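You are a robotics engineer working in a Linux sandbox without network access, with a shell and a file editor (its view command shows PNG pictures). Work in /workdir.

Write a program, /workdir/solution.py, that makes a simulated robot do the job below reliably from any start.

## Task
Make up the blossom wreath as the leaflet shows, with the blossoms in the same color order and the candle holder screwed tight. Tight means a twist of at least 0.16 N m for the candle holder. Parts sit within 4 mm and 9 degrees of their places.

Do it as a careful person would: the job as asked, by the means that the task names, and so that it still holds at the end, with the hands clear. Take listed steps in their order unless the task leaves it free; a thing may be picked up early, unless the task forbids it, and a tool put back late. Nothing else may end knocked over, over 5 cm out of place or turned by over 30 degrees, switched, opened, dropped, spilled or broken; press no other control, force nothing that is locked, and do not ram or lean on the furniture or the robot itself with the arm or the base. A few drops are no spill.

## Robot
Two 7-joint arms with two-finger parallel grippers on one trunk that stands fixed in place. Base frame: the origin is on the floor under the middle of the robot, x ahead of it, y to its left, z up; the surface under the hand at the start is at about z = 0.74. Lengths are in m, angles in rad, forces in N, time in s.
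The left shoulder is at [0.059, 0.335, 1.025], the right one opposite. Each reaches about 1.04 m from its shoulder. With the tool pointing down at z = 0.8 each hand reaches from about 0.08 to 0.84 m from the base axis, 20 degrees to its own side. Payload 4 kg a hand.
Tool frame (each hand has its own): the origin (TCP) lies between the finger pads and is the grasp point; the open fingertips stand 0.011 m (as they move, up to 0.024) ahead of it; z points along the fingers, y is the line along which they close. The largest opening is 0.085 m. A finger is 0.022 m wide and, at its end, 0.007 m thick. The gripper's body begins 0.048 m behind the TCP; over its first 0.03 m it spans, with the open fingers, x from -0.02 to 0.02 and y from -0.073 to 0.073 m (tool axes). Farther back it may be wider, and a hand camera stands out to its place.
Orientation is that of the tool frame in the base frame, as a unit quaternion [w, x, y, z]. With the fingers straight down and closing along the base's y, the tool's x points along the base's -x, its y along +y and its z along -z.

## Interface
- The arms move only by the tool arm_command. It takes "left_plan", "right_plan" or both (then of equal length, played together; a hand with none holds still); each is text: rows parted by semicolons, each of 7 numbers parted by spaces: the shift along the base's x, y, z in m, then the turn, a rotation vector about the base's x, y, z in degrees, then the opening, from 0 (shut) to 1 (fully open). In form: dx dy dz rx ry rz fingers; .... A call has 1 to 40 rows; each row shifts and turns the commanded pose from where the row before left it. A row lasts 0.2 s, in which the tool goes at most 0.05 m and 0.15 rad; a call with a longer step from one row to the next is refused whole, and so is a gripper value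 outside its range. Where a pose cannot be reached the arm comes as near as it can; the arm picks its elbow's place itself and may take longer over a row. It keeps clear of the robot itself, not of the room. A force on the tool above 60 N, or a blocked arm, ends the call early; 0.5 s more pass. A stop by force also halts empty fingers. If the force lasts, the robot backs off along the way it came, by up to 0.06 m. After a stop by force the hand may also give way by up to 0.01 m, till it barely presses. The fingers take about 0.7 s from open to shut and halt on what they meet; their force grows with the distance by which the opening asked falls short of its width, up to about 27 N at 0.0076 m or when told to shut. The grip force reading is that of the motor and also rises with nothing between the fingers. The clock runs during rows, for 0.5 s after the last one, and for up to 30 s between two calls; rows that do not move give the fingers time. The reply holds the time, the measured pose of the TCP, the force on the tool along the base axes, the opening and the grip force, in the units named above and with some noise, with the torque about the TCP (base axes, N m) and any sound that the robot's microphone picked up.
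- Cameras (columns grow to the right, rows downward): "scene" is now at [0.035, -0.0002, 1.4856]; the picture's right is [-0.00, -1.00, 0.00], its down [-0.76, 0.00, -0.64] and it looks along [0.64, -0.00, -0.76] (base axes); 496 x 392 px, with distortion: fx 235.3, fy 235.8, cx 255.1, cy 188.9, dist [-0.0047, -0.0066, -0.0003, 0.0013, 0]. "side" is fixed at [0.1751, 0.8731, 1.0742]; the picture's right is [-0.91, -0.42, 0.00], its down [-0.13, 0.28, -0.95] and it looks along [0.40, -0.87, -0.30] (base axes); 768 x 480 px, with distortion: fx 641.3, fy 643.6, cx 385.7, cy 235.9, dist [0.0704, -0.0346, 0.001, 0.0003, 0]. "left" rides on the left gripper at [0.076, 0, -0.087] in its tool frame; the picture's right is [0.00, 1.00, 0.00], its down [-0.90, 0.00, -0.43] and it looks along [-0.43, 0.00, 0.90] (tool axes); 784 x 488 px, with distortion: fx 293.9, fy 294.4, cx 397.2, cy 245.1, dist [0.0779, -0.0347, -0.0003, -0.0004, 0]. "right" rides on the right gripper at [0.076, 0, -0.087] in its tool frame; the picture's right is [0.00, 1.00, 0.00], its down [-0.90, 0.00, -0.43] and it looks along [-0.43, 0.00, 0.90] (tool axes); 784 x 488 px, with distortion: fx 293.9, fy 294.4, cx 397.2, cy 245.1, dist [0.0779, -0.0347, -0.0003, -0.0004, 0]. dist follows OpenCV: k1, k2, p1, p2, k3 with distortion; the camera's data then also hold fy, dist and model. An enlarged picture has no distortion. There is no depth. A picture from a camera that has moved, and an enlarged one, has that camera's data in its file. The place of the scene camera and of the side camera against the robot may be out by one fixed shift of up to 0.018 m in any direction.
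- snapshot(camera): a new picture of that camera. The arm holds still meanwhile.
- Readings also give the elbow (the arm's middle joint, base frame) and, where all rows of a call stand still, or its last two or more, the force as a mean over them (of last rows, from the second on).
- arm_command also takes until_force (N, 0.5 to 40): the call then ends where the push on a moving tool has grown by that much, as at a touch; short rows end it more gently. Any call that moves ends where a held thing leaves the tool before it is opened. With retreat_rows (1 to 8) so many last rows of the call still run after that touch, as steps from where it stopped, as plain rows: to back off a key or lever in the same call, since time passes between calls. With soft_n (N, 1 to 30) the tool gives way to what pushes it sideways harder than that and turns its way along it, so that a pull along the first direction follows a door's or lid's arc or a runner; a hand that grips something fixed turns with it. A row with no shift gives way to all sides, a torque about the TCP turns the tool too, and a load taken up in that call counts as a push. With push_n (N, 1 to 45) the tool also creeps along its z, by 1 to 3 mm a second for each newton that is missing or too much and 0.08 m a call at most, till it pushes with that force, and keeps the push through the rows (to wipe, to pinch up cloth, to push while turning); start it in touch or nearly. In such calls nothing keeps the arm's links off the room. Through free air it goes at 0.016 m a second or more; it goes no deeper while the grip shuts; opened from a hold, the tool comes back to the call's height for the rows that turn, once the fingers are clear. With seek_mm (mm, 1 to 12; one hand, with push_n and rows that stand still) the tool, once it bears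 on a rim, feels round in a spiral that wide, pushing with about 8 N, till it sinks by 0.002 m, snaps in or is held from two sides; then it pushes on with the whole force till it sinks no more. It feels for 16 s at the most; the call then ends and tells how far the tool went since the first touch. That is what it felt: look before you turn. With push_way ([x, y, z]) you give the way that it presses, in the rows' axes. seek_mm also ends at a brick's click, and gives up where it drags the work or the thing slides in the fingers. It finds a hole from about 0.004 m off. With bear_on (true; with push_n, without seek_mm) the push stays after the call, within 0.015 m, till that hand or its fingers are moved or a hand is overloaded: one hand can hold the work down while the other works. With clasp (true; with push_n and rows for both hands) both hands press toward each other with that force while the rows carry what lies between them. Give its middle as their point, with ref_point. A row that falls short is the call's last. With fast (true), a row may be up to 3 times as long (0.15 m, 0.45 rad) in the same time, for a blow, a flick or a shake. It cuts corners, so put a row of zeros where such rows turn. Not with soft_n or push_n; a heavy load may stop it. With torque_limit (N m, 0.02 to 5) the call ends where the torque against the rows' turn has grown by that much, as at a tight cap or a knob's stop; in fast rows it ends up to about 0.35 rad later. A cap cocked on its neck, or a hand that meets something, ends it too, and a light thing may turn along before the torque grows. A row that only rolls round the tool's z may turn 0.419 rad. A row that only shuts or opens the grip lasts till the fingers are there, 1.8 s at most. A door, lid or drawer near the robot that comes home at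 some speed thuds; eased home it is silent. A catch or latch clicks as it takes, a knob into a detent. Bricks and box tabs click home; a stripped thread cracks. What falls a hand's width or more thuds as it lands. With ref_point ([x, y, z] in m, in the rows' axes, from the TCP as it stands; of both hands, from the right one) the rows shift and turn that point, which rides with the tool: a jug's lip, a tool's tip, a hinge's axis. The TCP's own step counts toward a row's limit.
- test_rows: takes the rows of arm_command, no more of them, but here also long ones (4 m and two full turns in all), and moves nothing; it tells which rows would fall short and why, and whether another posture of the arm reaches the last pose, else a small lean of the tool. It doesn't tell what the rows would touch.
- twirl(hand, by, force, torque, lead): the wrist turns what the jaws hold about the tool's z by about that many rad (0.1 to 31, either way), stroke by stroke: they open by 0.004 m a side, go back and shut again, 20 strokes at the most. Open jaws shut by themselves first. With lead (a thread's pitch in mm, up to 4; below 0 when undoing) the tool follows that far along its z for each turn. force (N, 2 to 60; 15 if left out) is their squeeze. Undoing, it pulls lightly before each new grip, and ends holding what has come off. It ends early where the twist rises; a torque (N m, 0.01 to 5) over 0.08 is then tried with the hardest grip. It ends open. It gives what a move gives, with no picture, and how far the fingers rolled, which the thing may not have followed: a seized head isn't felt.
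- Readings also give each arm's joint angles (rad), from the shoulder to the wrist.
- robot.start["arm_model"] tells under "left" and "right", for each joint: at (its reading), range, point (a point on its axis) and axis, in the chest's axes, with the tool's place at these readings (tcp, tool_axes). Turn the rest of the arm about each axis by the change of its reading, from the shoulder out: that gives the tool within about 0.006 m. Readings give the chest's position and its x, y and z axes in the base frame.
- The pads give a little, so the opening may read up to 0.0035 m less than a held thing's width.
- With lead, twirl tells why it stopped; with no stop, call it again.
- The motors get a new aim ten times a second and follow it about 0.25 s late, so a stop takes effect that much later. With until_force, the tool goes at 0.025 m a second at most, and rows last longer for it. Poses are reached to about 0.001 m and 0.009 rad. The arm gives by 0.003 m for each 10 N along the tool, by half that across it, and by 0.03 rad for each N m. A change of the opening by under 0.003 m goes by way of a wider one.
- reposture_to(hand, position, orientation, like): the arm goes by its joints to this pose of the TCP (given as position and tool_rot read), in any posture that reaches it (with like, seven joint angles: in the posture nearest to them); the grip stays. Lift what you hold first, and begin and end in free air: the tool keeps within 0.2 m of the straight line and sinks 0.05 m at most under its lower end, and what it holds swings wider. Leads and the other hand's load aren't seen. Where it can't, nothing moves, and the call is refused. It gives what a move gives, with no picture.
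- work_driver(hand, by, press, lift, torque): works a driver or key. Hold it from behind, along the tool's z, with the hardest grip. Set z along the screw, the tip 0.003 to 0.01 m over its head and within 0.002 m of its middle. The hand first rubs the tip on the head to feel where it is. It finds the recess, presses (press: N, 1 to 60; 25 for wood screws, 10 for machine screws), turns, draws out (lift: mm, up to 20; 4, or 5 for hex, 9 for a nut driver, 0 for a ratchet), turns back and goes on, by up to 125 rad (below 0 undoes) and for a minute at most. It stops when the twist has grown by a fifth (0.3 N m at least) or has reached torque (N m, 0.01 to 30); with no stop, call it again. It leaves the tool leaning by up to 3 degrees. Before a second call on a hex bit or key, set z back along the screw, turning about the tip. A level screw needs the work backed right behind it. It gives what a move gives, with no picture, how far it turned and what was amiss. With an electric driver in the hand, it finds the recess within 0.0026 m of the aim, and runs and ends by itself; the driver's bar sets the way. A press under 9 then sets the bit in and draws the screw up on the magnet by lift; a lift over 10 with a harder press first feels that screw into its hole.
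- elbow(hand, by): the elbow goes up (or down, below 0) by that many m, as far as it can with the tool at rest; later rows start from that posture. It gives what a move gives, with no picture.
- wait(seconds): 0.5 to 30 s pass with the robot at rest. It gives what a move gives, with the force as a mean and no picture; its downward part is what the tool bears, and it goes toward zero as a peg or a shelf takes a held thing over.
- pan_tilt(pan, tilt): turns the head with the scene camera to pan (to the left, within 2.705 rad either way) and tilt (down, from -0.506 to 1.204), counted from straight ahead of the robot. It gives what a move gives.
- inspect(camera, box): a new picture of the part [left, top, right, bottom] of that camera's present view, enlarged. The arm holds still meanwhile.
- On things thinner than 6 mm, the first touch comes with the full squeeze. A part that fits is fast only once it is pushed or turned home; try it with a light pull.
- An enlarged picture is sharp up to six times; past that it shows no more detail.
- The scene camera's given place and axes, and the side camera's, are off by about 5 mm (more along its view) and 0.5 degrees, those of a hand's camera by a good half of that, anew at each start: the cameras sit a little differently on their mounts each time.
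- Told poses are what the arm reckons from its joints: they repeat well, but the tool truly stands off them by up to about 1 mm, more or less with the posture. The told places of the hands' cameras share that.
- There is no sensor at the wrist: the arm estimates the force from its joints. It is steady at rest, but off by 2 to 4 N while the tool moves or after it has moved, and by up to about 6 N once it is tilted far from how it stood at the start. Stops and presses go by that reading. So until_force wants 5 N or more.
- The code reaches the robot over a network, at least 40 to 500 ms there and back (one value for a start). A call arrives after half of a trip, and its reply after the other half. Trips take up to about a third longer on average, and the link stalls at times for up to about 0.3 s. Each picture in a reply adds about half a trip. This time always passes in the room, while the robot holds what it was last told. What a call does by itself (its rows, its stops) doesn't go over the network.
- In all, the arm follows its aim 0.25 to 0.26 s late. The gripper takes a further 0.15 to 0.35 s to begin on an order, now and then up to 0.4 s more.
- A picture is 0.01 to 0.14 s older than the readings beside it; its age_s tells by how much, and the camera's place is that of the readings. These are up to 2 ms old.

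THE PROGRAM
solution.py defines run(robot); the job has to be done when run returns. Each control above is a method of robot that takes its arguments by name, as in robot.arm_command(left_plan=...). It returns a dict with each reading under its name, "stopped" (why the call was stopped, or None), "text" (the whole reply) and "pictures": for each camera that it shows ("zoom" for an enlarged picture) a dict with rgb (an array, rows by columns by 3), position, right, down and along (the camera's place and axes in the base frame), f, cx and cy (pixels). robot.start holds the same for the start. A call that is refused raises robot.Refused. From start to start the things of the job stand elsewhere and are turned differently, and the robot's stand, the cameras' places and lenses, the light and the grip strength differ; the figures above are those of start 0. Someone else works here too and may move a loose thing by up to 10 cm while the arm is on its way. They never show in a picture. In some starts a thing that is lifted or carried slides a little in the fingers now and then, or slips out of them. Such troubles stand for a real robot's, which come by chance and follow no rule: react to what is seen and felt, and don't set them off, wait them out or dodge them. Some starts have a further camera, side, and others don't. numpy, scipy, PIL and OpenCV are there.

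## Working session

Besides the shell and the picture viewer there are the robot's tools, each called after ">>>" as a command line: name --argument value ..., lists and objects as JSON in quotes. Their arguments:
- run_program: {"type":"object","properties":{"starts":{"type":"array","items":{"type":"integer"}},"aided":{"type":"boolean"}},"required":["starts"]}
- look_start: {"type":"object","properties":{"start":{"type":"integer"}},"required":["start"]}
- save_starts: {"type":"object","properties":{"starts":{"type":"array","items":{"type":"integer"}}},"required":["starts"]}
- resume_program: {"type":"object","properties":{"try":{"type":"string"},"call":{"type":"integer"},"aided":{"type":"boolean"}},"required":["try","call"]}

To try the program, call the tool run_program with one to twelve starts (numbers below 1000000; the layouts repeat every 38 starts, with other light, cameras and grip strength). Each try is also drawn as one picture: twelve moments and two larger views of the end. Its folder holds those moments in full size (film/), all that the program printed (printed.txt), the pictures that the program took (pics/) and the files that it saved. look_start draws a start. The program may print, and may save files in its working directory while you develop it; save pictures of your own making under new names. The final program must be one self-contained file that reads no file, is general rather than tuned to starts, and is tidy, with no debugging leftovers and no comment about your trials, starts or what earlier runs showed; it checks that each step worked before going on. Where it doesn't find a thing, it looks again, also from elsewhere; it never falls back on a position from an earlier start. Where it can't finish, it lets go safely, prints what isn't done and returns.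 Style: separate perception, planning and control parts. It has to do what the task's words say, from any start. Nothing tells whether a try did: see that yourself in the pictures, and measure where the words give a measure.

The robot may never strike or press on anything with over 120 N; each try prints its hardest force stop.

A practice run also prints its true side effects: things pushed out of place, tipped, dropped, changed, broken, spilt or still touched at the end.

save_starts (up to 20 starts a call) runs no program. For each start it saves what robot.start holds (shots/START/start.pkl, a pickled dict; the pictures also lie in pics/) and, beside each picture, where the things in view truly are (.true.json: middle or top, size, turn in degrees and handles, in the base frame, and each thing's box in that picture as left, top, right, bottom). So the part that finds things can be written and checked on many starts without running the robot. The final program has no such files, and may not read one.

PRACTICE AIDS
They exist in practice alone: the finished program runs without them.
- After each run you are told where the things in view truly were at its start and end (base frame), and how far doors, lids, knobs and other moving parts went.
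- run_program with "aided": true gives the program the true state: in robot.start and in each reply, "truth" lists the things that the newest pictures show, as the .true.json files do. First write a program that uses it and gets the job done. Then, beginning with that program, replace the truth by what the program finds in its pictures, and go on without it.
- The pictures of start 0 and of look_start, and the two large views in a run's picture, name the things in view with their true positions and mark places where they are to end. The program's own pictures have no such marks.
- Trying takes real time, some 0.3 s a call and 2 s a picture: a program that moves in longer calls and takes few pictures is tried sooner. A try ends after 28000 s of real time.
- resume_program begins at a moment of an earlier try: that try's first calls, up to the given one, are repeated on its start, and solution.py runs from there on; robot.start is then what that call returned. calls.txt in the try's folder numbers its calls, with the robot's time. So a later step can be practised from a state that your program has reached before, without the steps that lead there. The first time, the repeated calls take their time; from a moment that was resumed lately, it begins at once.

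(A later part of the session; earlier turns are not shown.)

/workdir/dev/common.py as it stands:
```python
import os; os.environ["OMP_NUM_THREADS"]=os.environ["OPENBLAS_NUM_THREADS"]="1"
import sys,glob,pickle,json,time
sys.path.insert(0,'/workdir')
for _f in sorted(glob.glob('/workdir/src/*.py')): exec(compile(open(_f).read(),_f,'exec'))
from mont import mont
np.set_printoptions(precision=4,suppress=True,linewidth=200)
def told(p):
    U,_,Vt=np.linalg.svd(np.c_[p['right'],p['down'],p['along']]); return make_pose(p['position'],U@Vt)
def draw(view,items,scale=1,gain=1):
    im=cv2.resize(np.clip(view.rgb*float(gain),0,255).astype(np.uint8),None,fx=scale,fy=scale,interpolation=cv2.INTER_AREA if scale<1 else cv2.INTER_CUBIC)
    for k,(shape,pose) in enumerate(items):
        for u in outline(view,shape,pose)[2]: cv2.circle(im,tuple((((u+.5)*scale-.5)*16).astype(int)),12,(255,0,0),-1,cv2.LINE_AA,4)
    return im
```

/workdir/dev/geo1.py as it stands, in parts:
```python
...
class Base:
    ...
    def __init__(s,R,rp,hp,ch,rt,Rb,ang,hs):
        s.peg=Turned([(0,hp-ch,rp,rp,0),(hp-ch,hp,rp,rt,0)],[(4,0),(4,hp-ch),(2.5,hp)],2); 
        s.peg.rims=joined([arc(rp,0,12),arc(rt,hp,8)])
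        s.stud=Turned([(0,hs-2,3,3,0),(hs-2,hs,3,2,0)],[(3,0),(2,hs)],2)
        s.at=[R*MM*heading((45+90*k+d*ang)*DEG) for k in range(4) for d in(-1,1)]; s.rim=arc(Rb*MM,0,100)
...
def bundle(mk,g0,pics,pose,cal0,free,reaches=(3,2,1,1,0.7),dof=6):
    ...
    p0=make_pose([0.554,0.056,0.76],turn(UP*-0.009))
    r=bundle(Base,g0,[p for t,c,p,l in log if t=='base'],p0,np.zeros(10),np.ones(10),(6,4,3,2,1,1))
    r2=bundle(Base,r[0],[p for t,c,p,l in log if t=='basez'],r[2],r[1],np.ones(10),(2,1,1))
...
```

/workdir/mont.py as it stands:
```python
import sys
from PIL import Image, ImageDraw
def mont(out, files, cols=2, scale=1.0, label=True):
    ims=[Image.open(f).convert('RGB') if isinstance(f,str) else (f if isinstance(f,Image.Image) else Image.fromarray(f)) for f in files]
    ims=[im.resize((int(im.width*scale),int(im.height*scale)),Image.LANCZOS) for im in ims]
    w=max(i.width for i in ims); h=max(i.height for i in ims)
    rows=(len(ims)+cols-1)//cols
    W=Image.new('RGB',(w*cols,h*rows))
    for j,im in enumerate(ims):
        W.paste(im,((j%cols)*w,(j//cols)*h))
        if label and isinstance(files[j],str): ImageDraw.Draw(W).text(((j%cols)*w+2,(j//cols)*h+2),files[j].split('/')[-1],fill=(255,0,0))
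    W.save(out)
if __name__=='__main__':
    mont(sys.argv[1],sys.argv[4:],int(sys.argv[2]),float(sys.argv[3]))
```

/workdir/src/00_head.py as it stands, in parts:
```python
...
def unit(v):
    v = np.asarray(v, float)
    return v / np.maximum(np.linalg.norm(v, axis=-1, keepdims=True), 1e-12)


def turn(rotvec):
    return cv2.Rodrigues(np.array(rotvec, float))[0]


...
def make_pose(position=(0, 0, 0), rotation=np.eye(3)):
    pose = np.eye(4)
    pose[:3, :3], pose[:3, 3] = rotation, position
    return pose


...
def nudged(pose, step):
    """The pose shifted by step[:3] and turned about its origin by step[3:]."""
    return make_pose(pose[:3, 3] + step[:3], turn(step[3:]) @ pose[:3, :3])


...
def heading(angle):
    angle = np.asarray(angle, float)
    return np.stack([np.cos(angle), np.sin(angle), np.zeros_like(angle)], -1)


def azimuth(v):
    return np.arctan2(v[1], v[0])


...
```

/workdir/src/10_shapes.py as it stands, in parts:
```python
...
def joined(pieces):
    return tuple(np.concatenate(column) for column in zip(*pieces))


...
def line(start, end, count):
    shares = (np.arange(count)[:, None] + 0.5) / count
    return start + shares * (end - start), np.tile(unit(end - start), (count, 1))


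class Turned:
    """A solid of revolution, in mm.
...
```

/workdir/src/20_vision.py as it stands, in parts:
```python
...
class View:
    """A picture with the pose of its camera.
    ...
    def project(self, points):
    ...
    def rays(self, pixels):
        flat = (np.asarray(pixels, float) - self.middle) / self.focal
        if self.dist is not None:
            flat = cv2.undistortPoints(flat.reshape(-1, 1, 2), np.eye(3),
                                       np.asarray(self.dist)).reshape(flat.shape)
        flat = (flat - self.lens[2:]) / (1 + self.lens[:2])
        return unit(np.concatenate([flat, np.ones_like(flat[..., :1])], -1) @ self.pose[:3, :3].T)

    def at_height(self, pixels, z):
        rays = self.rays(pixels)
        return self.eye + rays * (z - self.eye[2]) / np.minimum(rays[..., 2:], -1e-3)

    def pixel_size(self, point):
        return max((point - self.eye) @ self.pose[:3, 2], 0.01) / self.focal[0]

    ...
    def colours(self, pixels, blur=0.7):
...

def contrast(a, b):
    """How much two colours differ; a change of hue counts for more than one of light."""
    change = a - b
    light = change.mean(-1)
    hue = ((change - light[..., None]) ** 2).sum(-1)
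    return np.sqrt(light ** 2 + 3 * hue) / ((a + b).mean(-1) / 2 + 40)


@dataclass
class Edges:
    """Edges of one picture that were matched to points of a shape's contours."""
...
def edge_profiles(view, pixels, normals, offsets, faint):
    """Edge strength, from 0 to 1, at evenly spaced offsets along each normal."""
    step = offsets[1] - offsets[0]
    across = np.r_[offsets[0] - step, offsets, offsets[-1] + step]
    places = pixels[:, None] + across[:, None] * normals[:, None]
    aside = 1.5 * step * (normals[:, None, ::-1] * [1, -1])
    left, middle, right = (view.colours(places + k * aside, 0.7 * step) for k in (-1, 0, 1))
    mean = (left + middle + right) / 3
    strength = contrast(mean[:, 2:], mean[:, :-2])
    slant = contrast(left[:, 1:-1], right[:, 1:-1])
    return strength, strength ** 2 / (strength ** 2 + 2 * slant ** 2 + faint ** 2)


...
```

View /workdir/v/a.png

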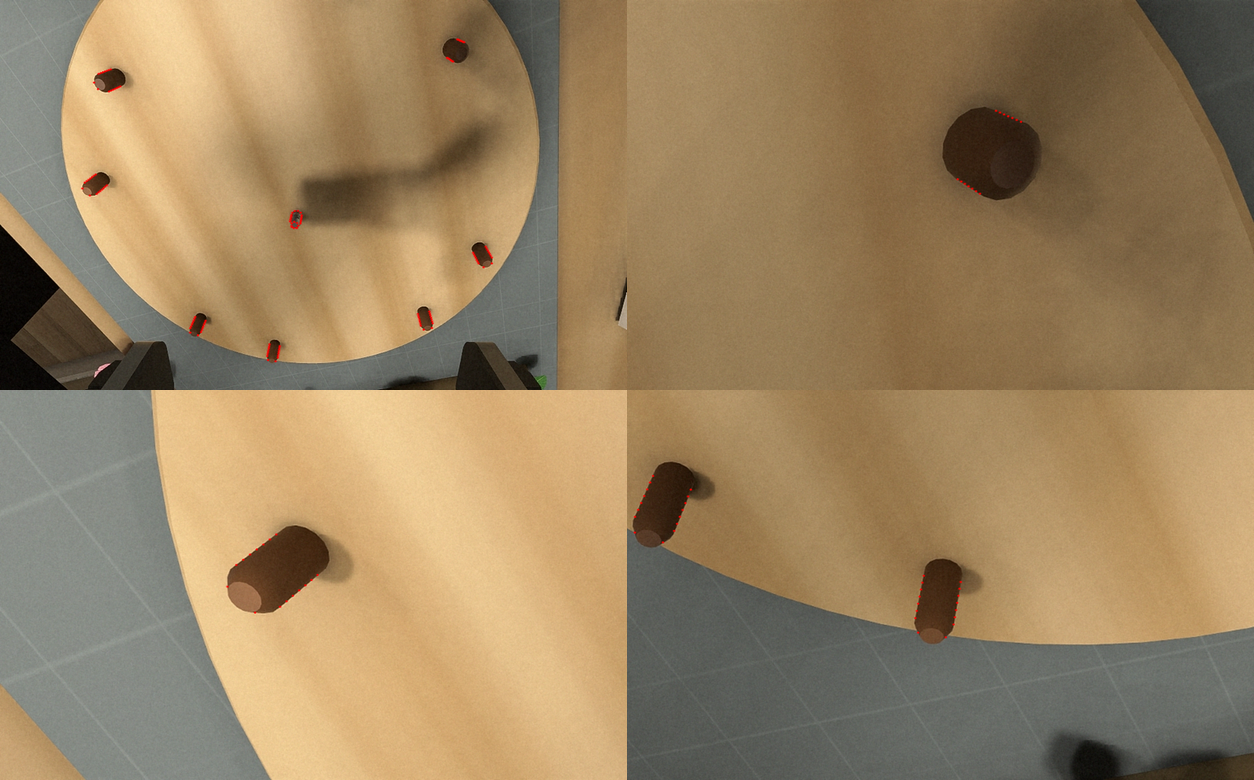

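```bash
cd /workdir; sed -i 's/joined(\[arc(rp,0,12),arc(rt,hp,8)\])/joined([arc(rp*MM,0,12),arc(rt*MM,hp*MM,8)])/' dev/geo1.py; sed -i 's/np.ones(10)/np.r_[np.ones(6),np.zeros(4)]/g' dev/geo1.py; python3 dev/geo1.py
cat > dev/geo2.py <<'E'
from geo1 import *
class Q:
    faint=0.08
    def __init__(s,R,Ri,Ro,gap,rh,re,rE):
        o=[arc(Ri*MM,0.018,40,-44*DEG,44*DEG),arc(Ro*MM,0.018,50,-44*DEG,44*DEG)]
        for d in(-1,1):
            w=heading(d*(45-gap)*DEG); o.append(line(w*Ri*MM+0.018*UP,w*Ro*MM+0.018*UP,12))
        for a,r in [(-15,rh),(15,rh)]+[(a,r) for a in(-30,0,30) for r in(re,rE)]:
            P,T=arc(r*MM,0.018,12); o.append((P+heading(a*DEG)*R*MM,T))
        s.P,s.T=joined(o); s.P=s.P-[0.113,0,0]
    def contours(s,eye): return s.P,s.T,np.ones(len(s.P),bool)
log=pickle.load(open('runs/003_start0/log.pkl','rb'))
F=np.r_[np.ones(6),np.zeros(4)]
cal=np.r_[0.0012,0.0023,-0.0013,0.001,0.0045,-0.0009,0,0,0,0]
pics=[p for t,c,p,l in log if t=='cal']
r=bundle(Q,[113.4,93,135,0.3,4.5,3.1,5],pics,make_pose([0.5204,0.3813,0.7477],turn(UP*-0.009)),cal,np.ones(10))
r=bundle(Q,r[0],pics,make_pose([0.5964,0.3806,0.7477],turn(UP*-0.009)),cal,F)
r=bundle(Q,r[0],pics,make_pose([0.5204,0.3813,0.7477],turn(UP*-0.009)),cal,F); cal=r[1]
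ims=[draw(r[3][3],[(Q(*r[0]),r[2])])]
r=bundle(Base,[113.5,4,16.3,2.7,2.5,134,15,13],[p for t,c,p,l in log if t in('base','stud')],make_pose([0.5553,0.0555,0.762],turn(UP*-0.009)),cal,0*F)
def fix(t,n):
    return t
def Dish(R,H,ri,f,rh): 
    t=Turned([(0,H,R,R,ri),(0,f,ri,ri,rh)],[(1,1)],2.6); t.rims=joined(arc(a*MM,b*MM,n) for a,b,n in[(R,H-.5,70),(ri,H-.5,70),(R,0.3,70),(ri,f,70),(rh,f,16)]); return t
def Cup(R,H,ri,f,z1,rf): 
    t=Turned([(f,H,R,R,ri),(z1,f,R,R,0),(0,z1,rf,rf,0)],[(1,1)],3.7); t.rims=joined(arc(a*MM,b*MM,n) for a,b,n in[(R,H-.5,60),(ri,H-.5,60),(R,z1+.5,60),(ri,f,60),(rf,0,16)]); return t
def Candle(R,H): 
    t=Turned([(0,H,R,R,0)],[(1,1)],2.6); t.rims=joined(arc(a*MM,b*MM,n) for a,b,n in[(R,H,60),(R,0,60)]); return t
def Glass(R,H,ri): 
    t=Turned([(0,H,R,R,ri)],[(1,1)],2.6,0.03,False); t.rims=joined(arc(a*MM,b*MM,n) for a,b,n in[(R,H,60),(R,0,60),(ri,H,60),(ri,0,60)]); return t
def tri(pics,px):
    A=np.zeros((3,3));b=np.zeros(3)
    for p,u in zip(pics,px):
        v=View(p,told(p)@nudged(np.eye(4),cal[:6])); d=v.rays(np.array(u)/0.9); M=np.eye(3)-np.outer(d,d); A+=M;b+=M@v.eye
    return np.linalg.solve(A,b)
G=lambda n:[p for t,c,p,l in log if t==n]
v=lambda p:View(p,told(p)@nudged(np.eye(4),cal[:6]))
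print(tri(G('glass'),[(1040-705,1154-878),(311,1634-1317)]), tri([G('candle')[0],G('glass')[1]],[(333,1110-878),(567,1511-1317)]))
for n,mk,g,u,z in (('dish',Dish,[28,12,25.5,2,3.5],(295,692-439),0.760),('cup',Cup,[19,34,16.5,17,14,10],(1029-705,720-439),0.782),('candle',Candle,[16,60],(333,1110-878),0.808),('glass',Glass,[24.5,120,22],(1040-705,1154-878),0.868)):
    P=v(G(n)[0]).at_height(np.array(u)/0.9,z); P[2]=0.7477
    print(n,P); r=bundle(mk,g,G(n),make_pose(P),cal,0*F,(5,3,2,2,2,1,1,0.7,0.5),dof=3)
    ims+=[draw(w,[(mk(*r[0]),r[2])]) for w in r[3]]
mont('v/a.png',[i[:,100:680] for i in ims],3,0.9)
E
python3 dev/geo2.py
```

```text
geo [114.01   3.74  16.67   2.97   2.28 134.    15.    12.3 ] cal [ 0.8165 -0.3852  6.3876  0.5885 -2.3565 -5.0718  0.      0.      0.      0.    ] pos [0.554  0.0573 0.7621] rot [ 0.0205  0.0061 -0.3178] sup 0.78
geo [113.96   3.88  17.2    2.88   2.37 134.    15.    12.57] cal [ 0.7595 -0.6117  6.4669 -0.2072 -2.598  -3.851   0.      0.      0.      0.    ] pos [0.554  0.0573 0.7617] rot [ 0.0314  0.0012 -0.3799] sup 0.84
geo [113.74   3.95  17.43   3.02   2.4  134.    15.    12.64] cal [ 0.7612 -0.7036  6.9445  0.1151 -2.5442 -3.2587  0.      0.      0.      0.    ] pos [0.5541 0.0573 0.7616] rot [ 0.0568 -0.0051 -0.4105] sup 0.84
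geo [113.79  92.28 135.44   0.52   4.06   2.52   6.16] cal [ 1.0492  2.1026 -0.6552  2.5184  2.7678 -1.7027 -4.0669 -3.1857 -0.6684 -0.5225] pos [0.5195 0.3813 0.7471] rot [ 0.0269  0.1648 -0.4784] sup 0.89
geo [113.79  92.11 135.17   0.44   4.24   2.72   6.1 ] cal [ 1.0076  2.0047 -1.4586  1.6293  3.5887 -1.2273  0.      0.      0.      0.    ] pos [0.5958 0.3806 0.7471] rot [ 0.0148 -0.3405 -0.4926] sup 0.88
geo [113.67  92.17 135.3    0.51   4.05   2.52   6.15] cal [ 1.1107  2.1751 -1.3605  2.1022  3.149  -1.803   0.      0.      0.      0.    ] pos [0.5196 0.3813 0.7472] rot [ 0.0276  0.1075 -0.4759] sup 0.88
geo [113.71   3.67  16.35   3.18   2.25 134.    15.    13.  ] cal [ 1.1107  2.1751 -1.3605  2.1022  3.149  -1.803   0.      0.      0.      0.    ] pos [0.5553 0.0561 0.7618] rot [ 0.0649  0.0678 -0.469 ] sup 0.78
[0.6692 0.2422 0.858 ] [0.5949 0.2297 0.8051]
dish [0.4159 0.2436 0.7477]Traceback (most recent call last):
  File "/workdir/dev/geo2.py", line 41, in <module>
    print(n,P); r=bundle(mk,g,G(n),make_pose(P),cal,0*F,(5,3,2,2,2,1,1,0.7,0.5),dof=3)
                  ~~~~~~^^^^^^^^^^^^^^^^^^^^^^^^^^^^^^^^^^^^^^^^^^^^^^^^^^^^^^^^^^^^^^
  File "/workdir/dev/geo1.py", line 20, in bundle
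    setcal(cal,J); sh=mk(*g); M=[match_edges(v,sh,pose,reach*MM) for v in V]
                                 ~~~~~~~~~~~^^^^^^^^^^^^^^^^^^^^
  File "/workdir/src/20_vision.py", line 130, in match_edges
    index, points, pixels, normals = outline(view, shape, pose)
                                     ~~~~~~~^^^^^^^^^^^^^^^^^^^
  File "/workdir/src/20_vision.py", line 108, in outline
    points, tangents, seen = shape.contours(apply(inverse(pose), view.eye))
                             ~~~~~~~~~~~~~~^^^^^^^^^^^^^^^^^^^^^^^^^^^^^^^^
  File "/workdir/src/10_shapes.py", line 43, in contours
    points, tangents = line(r0 * way + z0 * UP, r1 * way + z1 * UP,
                       ~~~~^^^^^^^^^^^^^^^^^^^^^^^^^^^^^^^^^^^^^^^^
                            int((z1 - z0) / self.spacing + 0.5))
                            ^^^^^^^^^^^^^^^^^^^^^^^^^^^^^^^^^^^^
  File "/workdir/src/10_shapes.py", line 21, in line
    return start + shares * (end - start), np.tile(unit(end - start), (count, 1))
                                           ~~~~~~~^^^^^^^^^^^^^^^^^^^^^^^^^^^^^^^
    c = c.reshape(-1, n).repeat(nrep, 0)
ValueError: negative dimensions are not allowed
```

View /workdir/v/a.png

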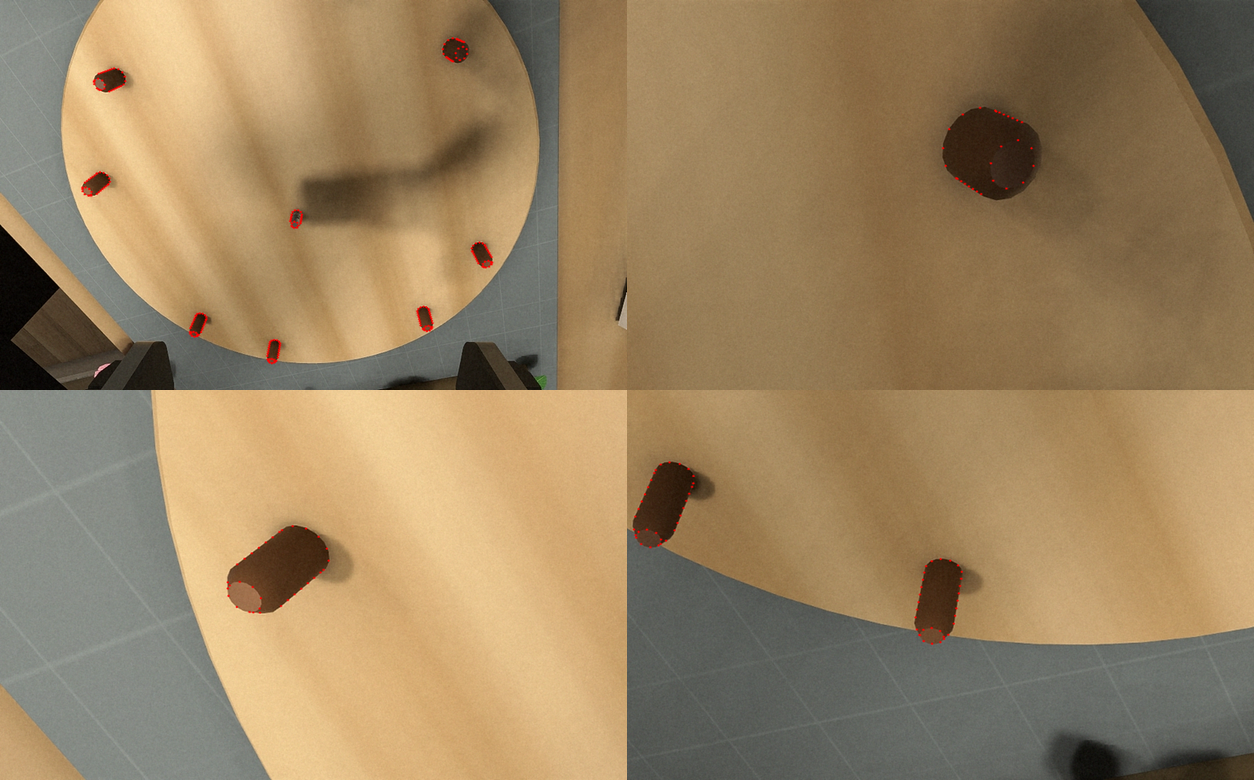

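```bash
cd /workdir; python3 - <<'E'
import re
s=open('src/20_vision.py').read()
a=s.index('def contrast'); b=s.index('@dataclass\nclass Edges')
s=s[:a]+'''def contrast(a, b):
    """How much two colours differ; a change of hue counts for more than one of light."""
    change = a - b
    light = change.mean(-1)
    return np.sqrt(light ** 2 + 3 * ((change - light[..., None]) ** 2).sum(-1))


'''+s[b:]
s=s.replace('''    """Edge strength, from 0 to 1, at evenly spaced offsets along each normal."""''','''    """Contrast, and edge strength from 0 to 1, at even offsets along each normal."""''')
s=s.replace('''    return strength, strength ** 2 / (strength ** 2 + 2 * slant ** 2 + faint ** 2)''','''    floor = faint * (mean[:, 1:-1].mean(-1) + 40)
    return strength, strength ** 2 / (strength ** 2 + 2 * slant ** 2 + floor ** 2)''')
open('src/20_vision.py','w').write(s)
E
python3 dev/geo1.py; cat > dev/t.py <<'E'
from common import *
log=pickle.load(open('runs/003_start0/log.pkl','rb')); S=[p for t,c,p,l in log if t=='side']
for p,P,n,ws,hs in ((S[0],[.416,.2436,.755],'dish',[426,384,58],[70,56]),(S[1],[.505,.238,.77],'cup',[284,246,148],[108,191]),(S[2],[.595,.23,.78],'candle',[165,42],[265,90]),(S[3],[.669,.242,.80],'glass',[166,148],[340]),(S[4],[.555,.056,.77],'stud',[65,42],[128]),(S[5],[.364,-.041,.762],'blossom',[315,75,103,36,50],[242,20,67]),(S[6],[.501,-.147,.77],'leaf',[97,112,55],[130,27])):
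    v=View(p,told(p)); s=v.pixel_size(np.array(P))*1000; d=unit(np.array(P)-v.eye)
    u=v.project(np.array([P,P+UP*0.001,P+unit(np.cross(d,UP))*0.001])); sv=1/np.linalg.norm(u[1]-u[0]); sh=1/np.linalg.norm(u[2]-u[0])
    print(n,'radii',np.array(ws)*sh/2,'h',np.array(hs)*sv)
E
python3 dev/t.py
```

```text
geo [113.95   3.91  17.     3.17   2.27 134.    15.    12.45] cal [ 0.8054 -0.6242  6.5259 -0.2599 -2.4334 -4.4293  0.      0.      0.      0.    ] pos [0.554  0.0573 0.762 ] rot [ 0.0102  0.009  -0.3527] sup 0.79
geo [113.95   3.97  17.36   3.02   2.37 134.    15.    12.83] cal [ 0.7771 -0.7077  6.4846 -0.5798 -2.7167 -3.5747  0.      0.      0.      0.    ] pos [0.554  0.0573 0.7616] rot [ 0.0254  0.0051 -0.3974] sup 0.85
geo [113.78   3.99  17.5    3.04   2.4  134.    15.    12.87] cal [ 0.7727 -0.6978  6.8444  0.0754 -2.604  -3.1305  0.      0.      0.      0.    ] pos [0.5541 0.0573 0.7616] rot [ 0.0521 -0.0042 -0.4181] sup 0.85
dish radii [30.3488 27.3567  4.132 ] h [10.9557  8.7645]
cup radii [21.2541 18.4103 11.0761] h [17.5019 30.9525]
candle radii [17.1587  4.3677] h [59.5073 20.21  ]
glass radii [25.9037 23.0948] h [114.9344]
stud radii [3.0464 1.9684] h [12.6577]
blossom radii [26.2545  6.2511  8.5848  3.0005  4.1674] h [43.5287  3.5974 12.0513]
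leaf radii [6.8876 7.9527 3.9054] h [19.303   4.0091]
```

```bash
cd /workdir; sed -i "s/\[28,12,25.5,2,3.5\]/[30,11,27,2,4]/; s/\[19,34,16.5,17,14,10\]/[21,31,18,15,13.5,11]/; s/\[16,60\]/[17,58]/; s/\[24.5,120,22\]/[26,111,23]/; s/0.760),('cup/0.759),('cup/; s/0.782)/0.779)/; s/0.808)/0.805)/; s/0.868))/0.858))/" dev/geo2.py; python3 dev/geo2.py
```

```text
geo [113.72  92.19 135.25   0.47   4.36   2.98   6.02] cal [ 1.1266  2.1443 -0.7599  2.3468  2.5186 -1.6069 -3.2519 -3.0507 -0.579  -0.1389] pos [0.5196 0.3813 0.7473] rot [ 0.0311  0.0236 -0.4809] sup 0.9
geo [113.6   92.   134.98   0.42   4.44   3.07   5.97] cal [ 1.063   2.0704 -1.3445  1.7317  3.3556 -1.2464  0.      0.      0.      0.    ] pos [0.5959 0.3806 0.7474] rot [ 0.0233 -0.1502 -0.4919] sup 0.9
geo [113.59  92.09 135.1    0.47   4.35   2.98   6.02] cal [ 1.17    2.1515 -1.3371  2.0302  2.9046 -1.7457  0.      0.      0.      0.    ] pos [0.5198 0.3813 0.7474] rot [ 0.0312 -0.0201 -0.4748] sup 0.9
geo [113.66   3.86  16.84   3.33   2.24 134.    15.    13.  ] cal [ 1.17    2.1515 -1.3371  2.0302  2.9046 -1.7457  0.      0.      0.      0.    ] pos [0.5553 0.0561 0.7617] rot [ 0.0702  0.069  -0.479 ] sup 0.79
[0.6692 0.2422 0.858 ] [0.5949 0.2297 0.8051]
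dish [0.4156 0.2436 0.7477]
geo [29.5  14.68 27.47  4.56  4.13] cal [ 1.17    2.1515 -1.3371  2.0302  2.9046 -1.7457  0.      0.      0.      0.    ] pos [0.414  0.244  0.7459] rot [ 0. -0. -0.] sup 0.74
cup [0.499  0.2434 0.7477]
geo [20.43 33.91 18.65 14.93 12.56 10.93] cal [ 1.17    2.1515 -1.3371  2.0302  2.9046 -1.7457  0.      0.      0.      0.    ] pos [0.499  0.2434 0.7477] rot [-0.     -0.0001 -0.    ] sup 0.76
candle [0.5952 0.2297 0.7477]
geo [17.01 56.3 ] cal [ 1.17    2.1515 -1.3371  2.0302  2.9046 -1.7457  0.      0.      0.      0.    ] pos [0.5955 0.2297 0.7488] rot [-0. -0. -0.] sup 0.74
glass [0.669  0.2423 0.7477]
geo [ 26.22 113.8   23.17] cal [ 1.17    2.1515 -1.3371  2.0302  2.9046 -1.7457  0.      0.      0.      0.    ] pos [0.669  0.2422 0.7478] rot [-0.      0.0001 -0.    ] sup 0.57
```

View /workdir/v/a.png

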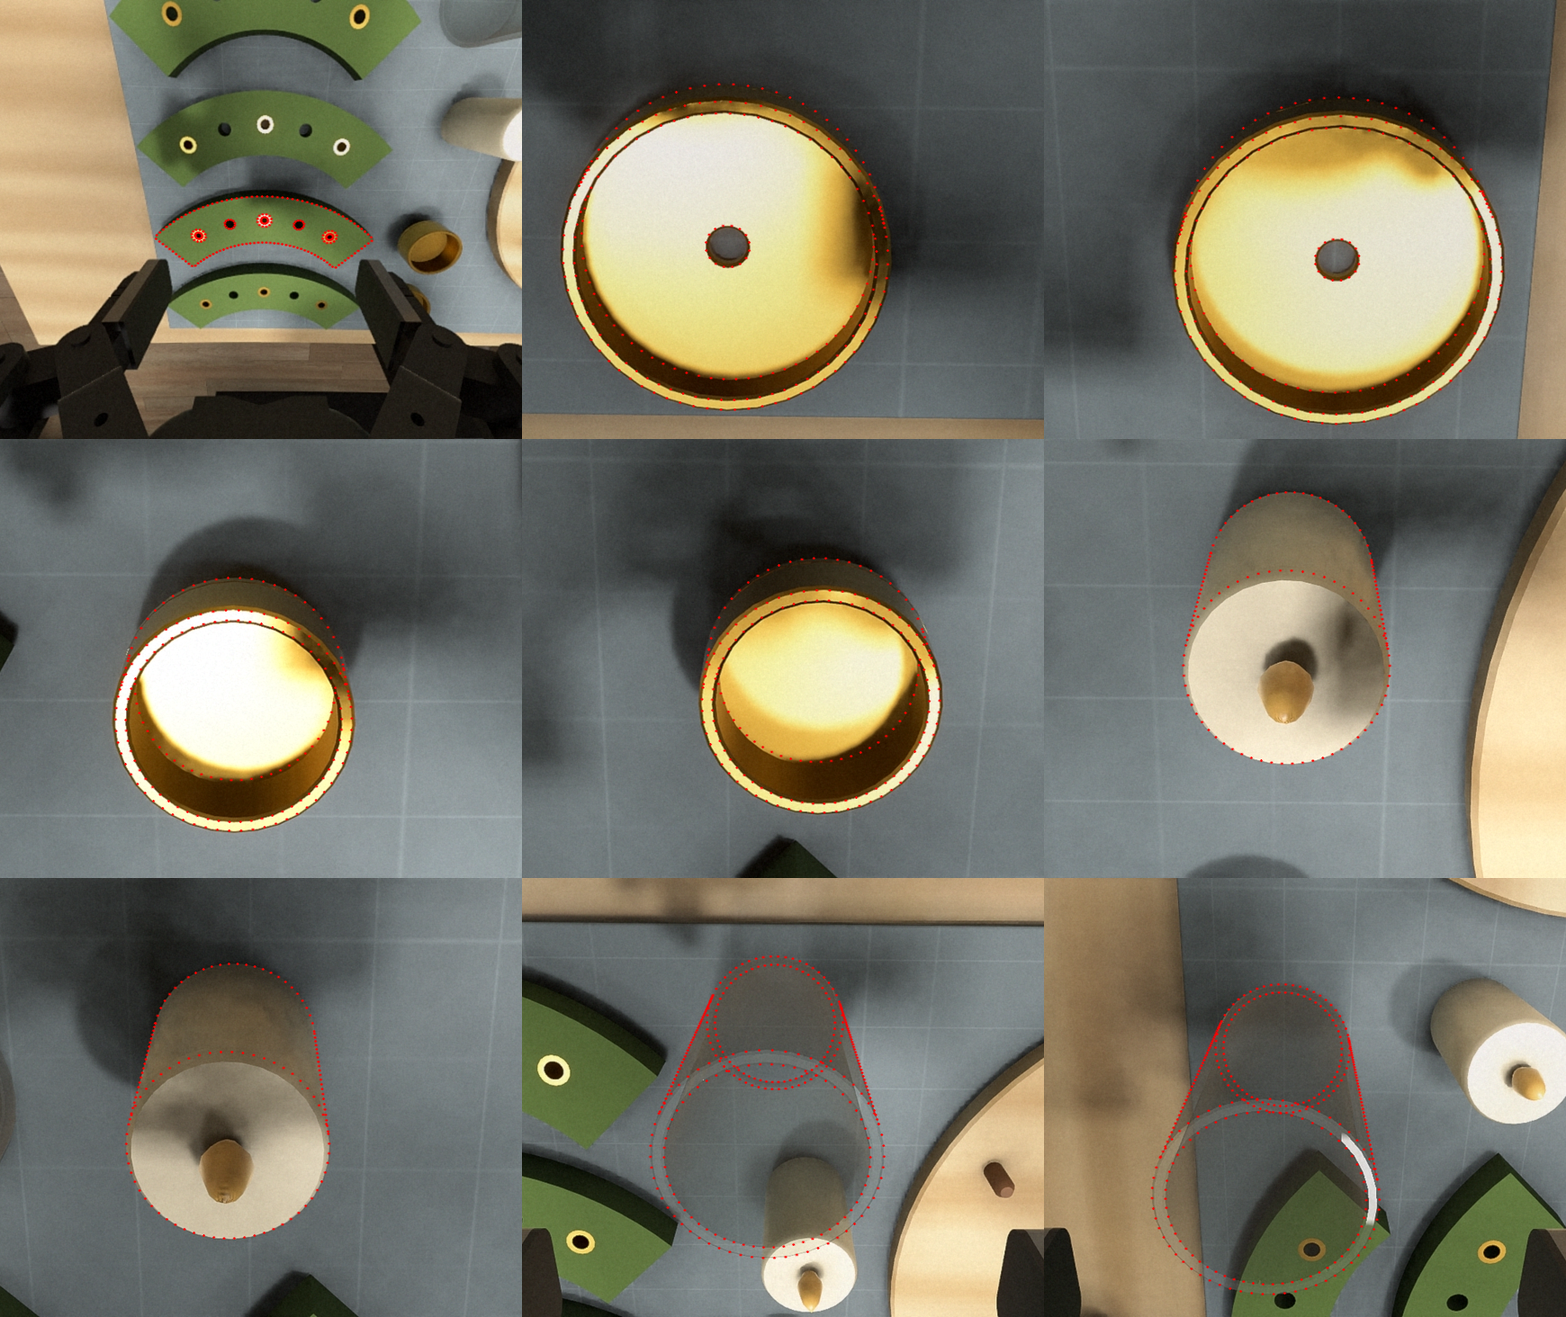

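```bash
cd /workdir; cat > dev/geo3.py <<'E'
from geo1 import *
from scipy.ndimage import gaussian_filter1d
log=pickle.load(open('runs/004_start0/log.pkl','rb')); g,cal,_=pickle.load(open('dev/calR.pkl','rb'))
G=lambda n:[p for t,c,p,l in log if t==n]
def Knob(H,z0):
    def mk(r,rt,ch):
        t=Turned([(z0,H-ch,r,r,0),(H-ch,H,r,rt,0)],[(1,1)],0.77); t.rims=joined([arc(rt*MM,H*MM,30),arc(r*MM,(H-ch)*MM,30)]); return t
    return mk
out={};ims=[]
for n,mk,g,P,top in (('leaf',Knob(38,25),[7,4,4.4],[0.419,-0.2347,0.75],0),('blossom',Knob(44,33),[6,4,3],[0.489,-0.4017,0.74],5)):
    g,_,pose,V=bundle(mk,g,G(n),make_pose(P),cal,np.zeros(10),(2.1,1.5,1,1,0.7,0.5),dof=3)
    v=V[top]; I=cv2.GaussianBlur(v.rgb.astype(np.float32),(0,0),1.2)
    def soft(v):
        I=cv2.GaussianBlur(v.rgb.astype(np.float32),(0,0),1.0)+8
        return (I[...,1]/np.maximum(I[...,0],I[...,2])>1.17)&(I[...,1]>48) if n=='leaf' else (I[...,2]/I[...,1]>1.0)&(I[...,0]/I[...,1]>1.05)
    m=soft(v).astype(np.uint8); m=cv2.morphologyEx(m,cv2.MORPH_CLOSE,np.ones((3,3)))
    c=max(cv2.findContours(m,cv2.RETR_EXTERNAL,cv2.CHAIN_APPROX_NONE)[0],key=len)[:,0].astype(float)
    c=gaussian_filter1d(c,2,axis=0,mode='wrap')
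    zs=np.arange(16,28,0.1)*MM if n=='leaf' else np.arange(28,40,0.1)*MM
    X=np.stack([v.at_height(c,pose[2,3]+z) for z in zs],1); T=unit(np.roll(X,-2,0)-np.roll(X,2,0))
    S=np.zeros(X.shape[:2])
    for w in V:
        if w is v: continue
        u=w.project(X); t=unit(w.project(X+T*1e-5)-u); nn=t[...,::-1]*[1,-1]
        a,b=w.colours(u+1.5*nn,1),w.colours(u-1.5*nn,1); s=contrast(a,b)/((a+b).mean(-1)/2+40); S+=s/(s+0.25)
    # cyclic DP
    N=len(c); S2=np.r_[S,S,S]; pen=0.03*np.abs(np.arange(len(zs))[:,None]-np.arange(len(zs)))**1.3; pen=np.minimum(pen,3); acc=S2[0]; bk=[]
    for i in range(1,3*N):
        M=acc[None]-pen; bk.append(M.argmax(1)); acc=M.max(1)+S2[i]
    k=acc.argmax(); path=[k]
    for b in bk[::-1]: k=b[k]; path.append(k)
    path=np.array(path[::-1])[N:2*N]
    Y=X[np.arange(N),path]-pose[:3,3]; Y=gaussian_filter1d(Y,1.5,axis=0,mode='wrap'); out[n]=(Y,pose,g)
    class C:
        def contours(s,eye): return Y[::5],unit(np.roll(Y,-2,0)-np.roll(Y,2,0))[::5],np.ones(len(Y[::5]),bool)
    ims+=[draw(V[k],[(C(),pose),(mk(*g),pose)],gain=1.5)[:,120:680] for k in((1,3,4) if n=='leaf' else (0,1,3))]
    r=np.hypot(Y[:,0],Y[:,1])*1000
    if n=='leaf':
        from scipy.signal import find_peaks
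        for k in find_peaks(np.r_[r,r],distance=100,height=30)[0]:
            if 50<=k<N+50:
                a=azimuth(Y[k%N]); Z=Y[np.arange(k-170,k+170)%N]@turn(UP*a)*1000
                print('tip',round(a/DEG,1),Z[170].round(1))
                xs=np.arange(10,35,3.)
                for side in (Z[:171],Z[170:][::-1]):
                    side=side[np.argmin(side[:,0]):]; print('  y',np.interp(xs,side[:,0],side[:,1]).round(1),'z',np.interp(xs,side[:,0],side[:,2]).round(1))
    else: print('r',r.min(),r.mean(),r.max(),'z',np.percentile(Y[:,2]*1000,[0,10,50,90,100]),'bbox',)
pickle.dump(out,open('dev/pickgeo.pkl','wb'))
mont('v/a.png',ims,3)
E
python3 dev/geo3.py
```

```text
geo [6.78 3.98 4.15] cal [ 0.7727 -0.6978  6.8444  0.0754 -2.604  -3.1305  0.      0.      0.      0.    ] pos [ 0.4177 -0.2339  0.7508] rot [ 0.  0. -0.] sup 0.26
tip 149.9 [36.8 -0.  20.1]
  y [ -7.7  -7.7  -7.7  -9.1 -10.1 -10.2  -9.4  -7.4  -4.4] z [19.3 19.3 19.3 20.  20.5 21.  21.1 21.  20.7]
  y [6.  6.  6.3 8.1 9.2 9.2 8.3 6.5 4. ] z [19.3 19.3 19.4 20.2 20.7 21.  21.  20.8 20.5]
geo [6.22 4.02 3.07] cal [ 0.7727 -0.6978  6.8444  0.0754 -2.604  -3.1305  0.      0.      0.      0.    ] pos [ 0.4888 -0.402   0.7394] rot [0. 0. 0.] sup 0.72
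r 24.103605221677928 26.017087483547623 27.111020738401102 z [30.5689 31.2308 32.0846 32.8494 33.3   ] bbox
```

View /workdir/v/a.png

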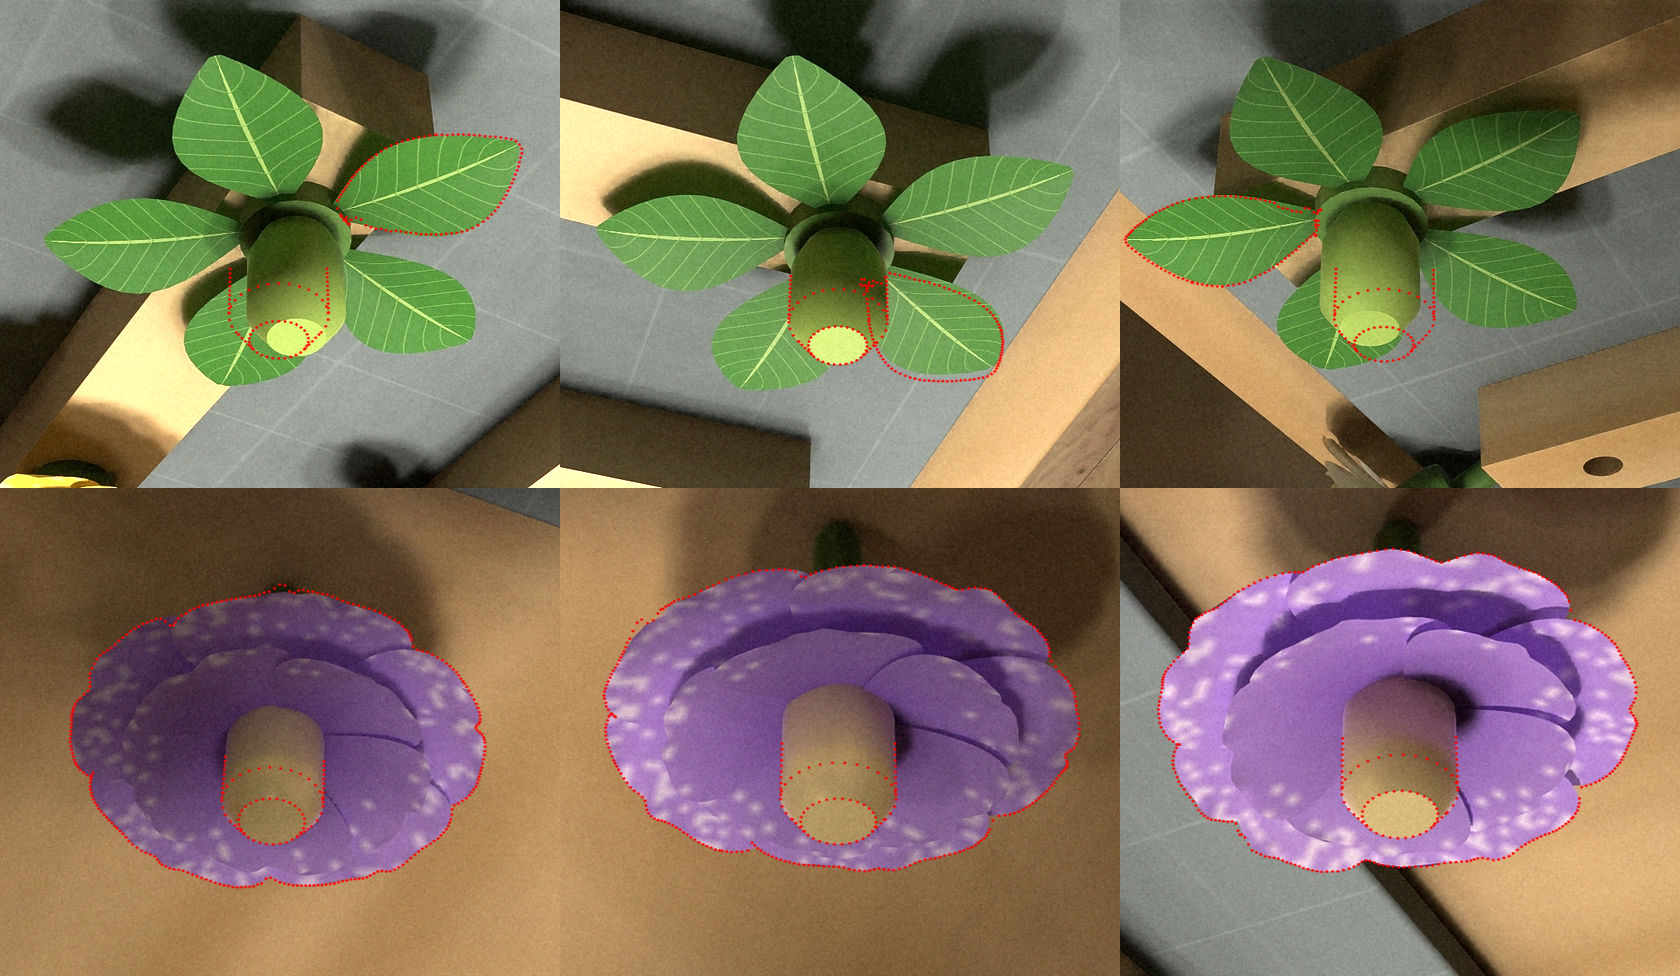

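```bash
cd /workdir; python3 - <<'E'
s=open('dev/geo3.py').read()
s=s.replace("    g,_,pose,V=bundle","    if n=='leaf':\n        p=G(n)[0]; P=View(p,told(p)@nudged(np.eye(4),cal[:6])).at_height(np.array([293.5,173.5])/0.7,0.788)-UP*0.038\n    g,_,pose,V=bundle")
s=s.replace("m=soft(v).astype(np.uint8);","m=soft(v).astype(np.uint8); cv2.circle(m,tuple(v.project(pose[:3,3]+UP*0.02).astype(int)),62,1,-1);")
s=s.replace("dof=3)","dof=5 if n=='leaf' else 3)").replace("mont('v/a.png',ims,3)","mont('v/a.png',ims[:3],3,0.8)")
open('dev/geo3.py','w').write(s)
E
python3 dev/geo3.py
```

```text
geo [6.83 4.02 4.05] cal [ 0.7727 -0.6978  6.8444  0.0754 -2.604  -3.1305  0.      0.      0.      0.    ] pos [ 0.4169 -0.2314  0.7495] rot [ 0.173   0.0358 -0.0002] sup 0.73
tip -61.3 [35.8  0.  20.6]
  y [-6.5 -6.5 -8.  -9.4 -9.9 -9.6 -8.4 -6.3 -3.4] z [20.1 20.1 20.8 21.4 21.8 22.  22.  21.7 21.2]
  y [5.9 5.9 7.5 9.1 9.6 9.2 8.  5.9 2.9] z [20.2 20.2 20.9 21.4 21.9 22.1 22.1 21.7 21.2]
tip 10.3 [34.8 -0.  20.8]
  y [-5.9 -6.3 -8.2 -9.4 -9.7 -9.1 -7.6 -5.2 -1.8] z [19.9 20.1 20.8 21.4 21.9 22.  21.8 21.5 21. ]
  y [6.1 6.1 8.2 9.3 9.7 9.2 7.7 5.2 1.7] z [20.1 20.1 20.9 21.5 21.9 22.1 22.  21.7 21.1]
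tip 81.2 [34.7  0.  20.9]
  y [-6.5 -6.5 -8.3 -9.4 -9.7 -9.1 -7.5 -5.  -1.5] z [20.2 20.2 21.  21.6 21.9 22.1 22.  21.7 21.1]
  y [6.8 6.8 8.2 9.5 9.8 9.2 7.6 5.2 1.8] z [20.4 20.4 21.  21.6 22.  22.1 22.  21.7 21.2]
tip 153.5 [34.7  0.  20.8]
  y [-6.9 -6.9 -8.2 -9.4 -9.8 -9.2 -7.6 -5.2 -1.8] z [20.4 20.4 20.9 21.6 22.  22.1 22.  21.7 21.2]
  y [6.8 6.8 8.2 9.4 9.7 9.1 7.5 5.  1.6] z [20.3 20.3 20.9 21.5 21.9 22.  21.9 21.6 21.1]
tip -132.9 [35.4  0.  20.6]
  y [-6.7 -6.7 -7.8 -9.3 -9.8 -9.4 -8.1 -5.8 -2.7] z [20.3 20.3 20.9 21.5 21.9 22.1 22.  21.7 21.2]
  y [6.5 6.5 8.  9.3 9.8 9.4 8.1 5.8 2.5] z [20.2 20.2 20.8 21.4 21.8 21.9 21.9 21.7 21.1]
geo [6.22 4.02 3.07] cal [ 0.7727 -0.6978  6.8444  0.0754 -2.604  -3.1305  0.      0.      0.      0.    ] pos [ 0.4888 -0.402   0.7394] rot [0. 0. 0.] sup 0.72
r 24.103605221677928 26.017087483547623 27.111020738401102 z [30.5689 31.2308 32.0846 32.8494 33.3   ] bbox
```

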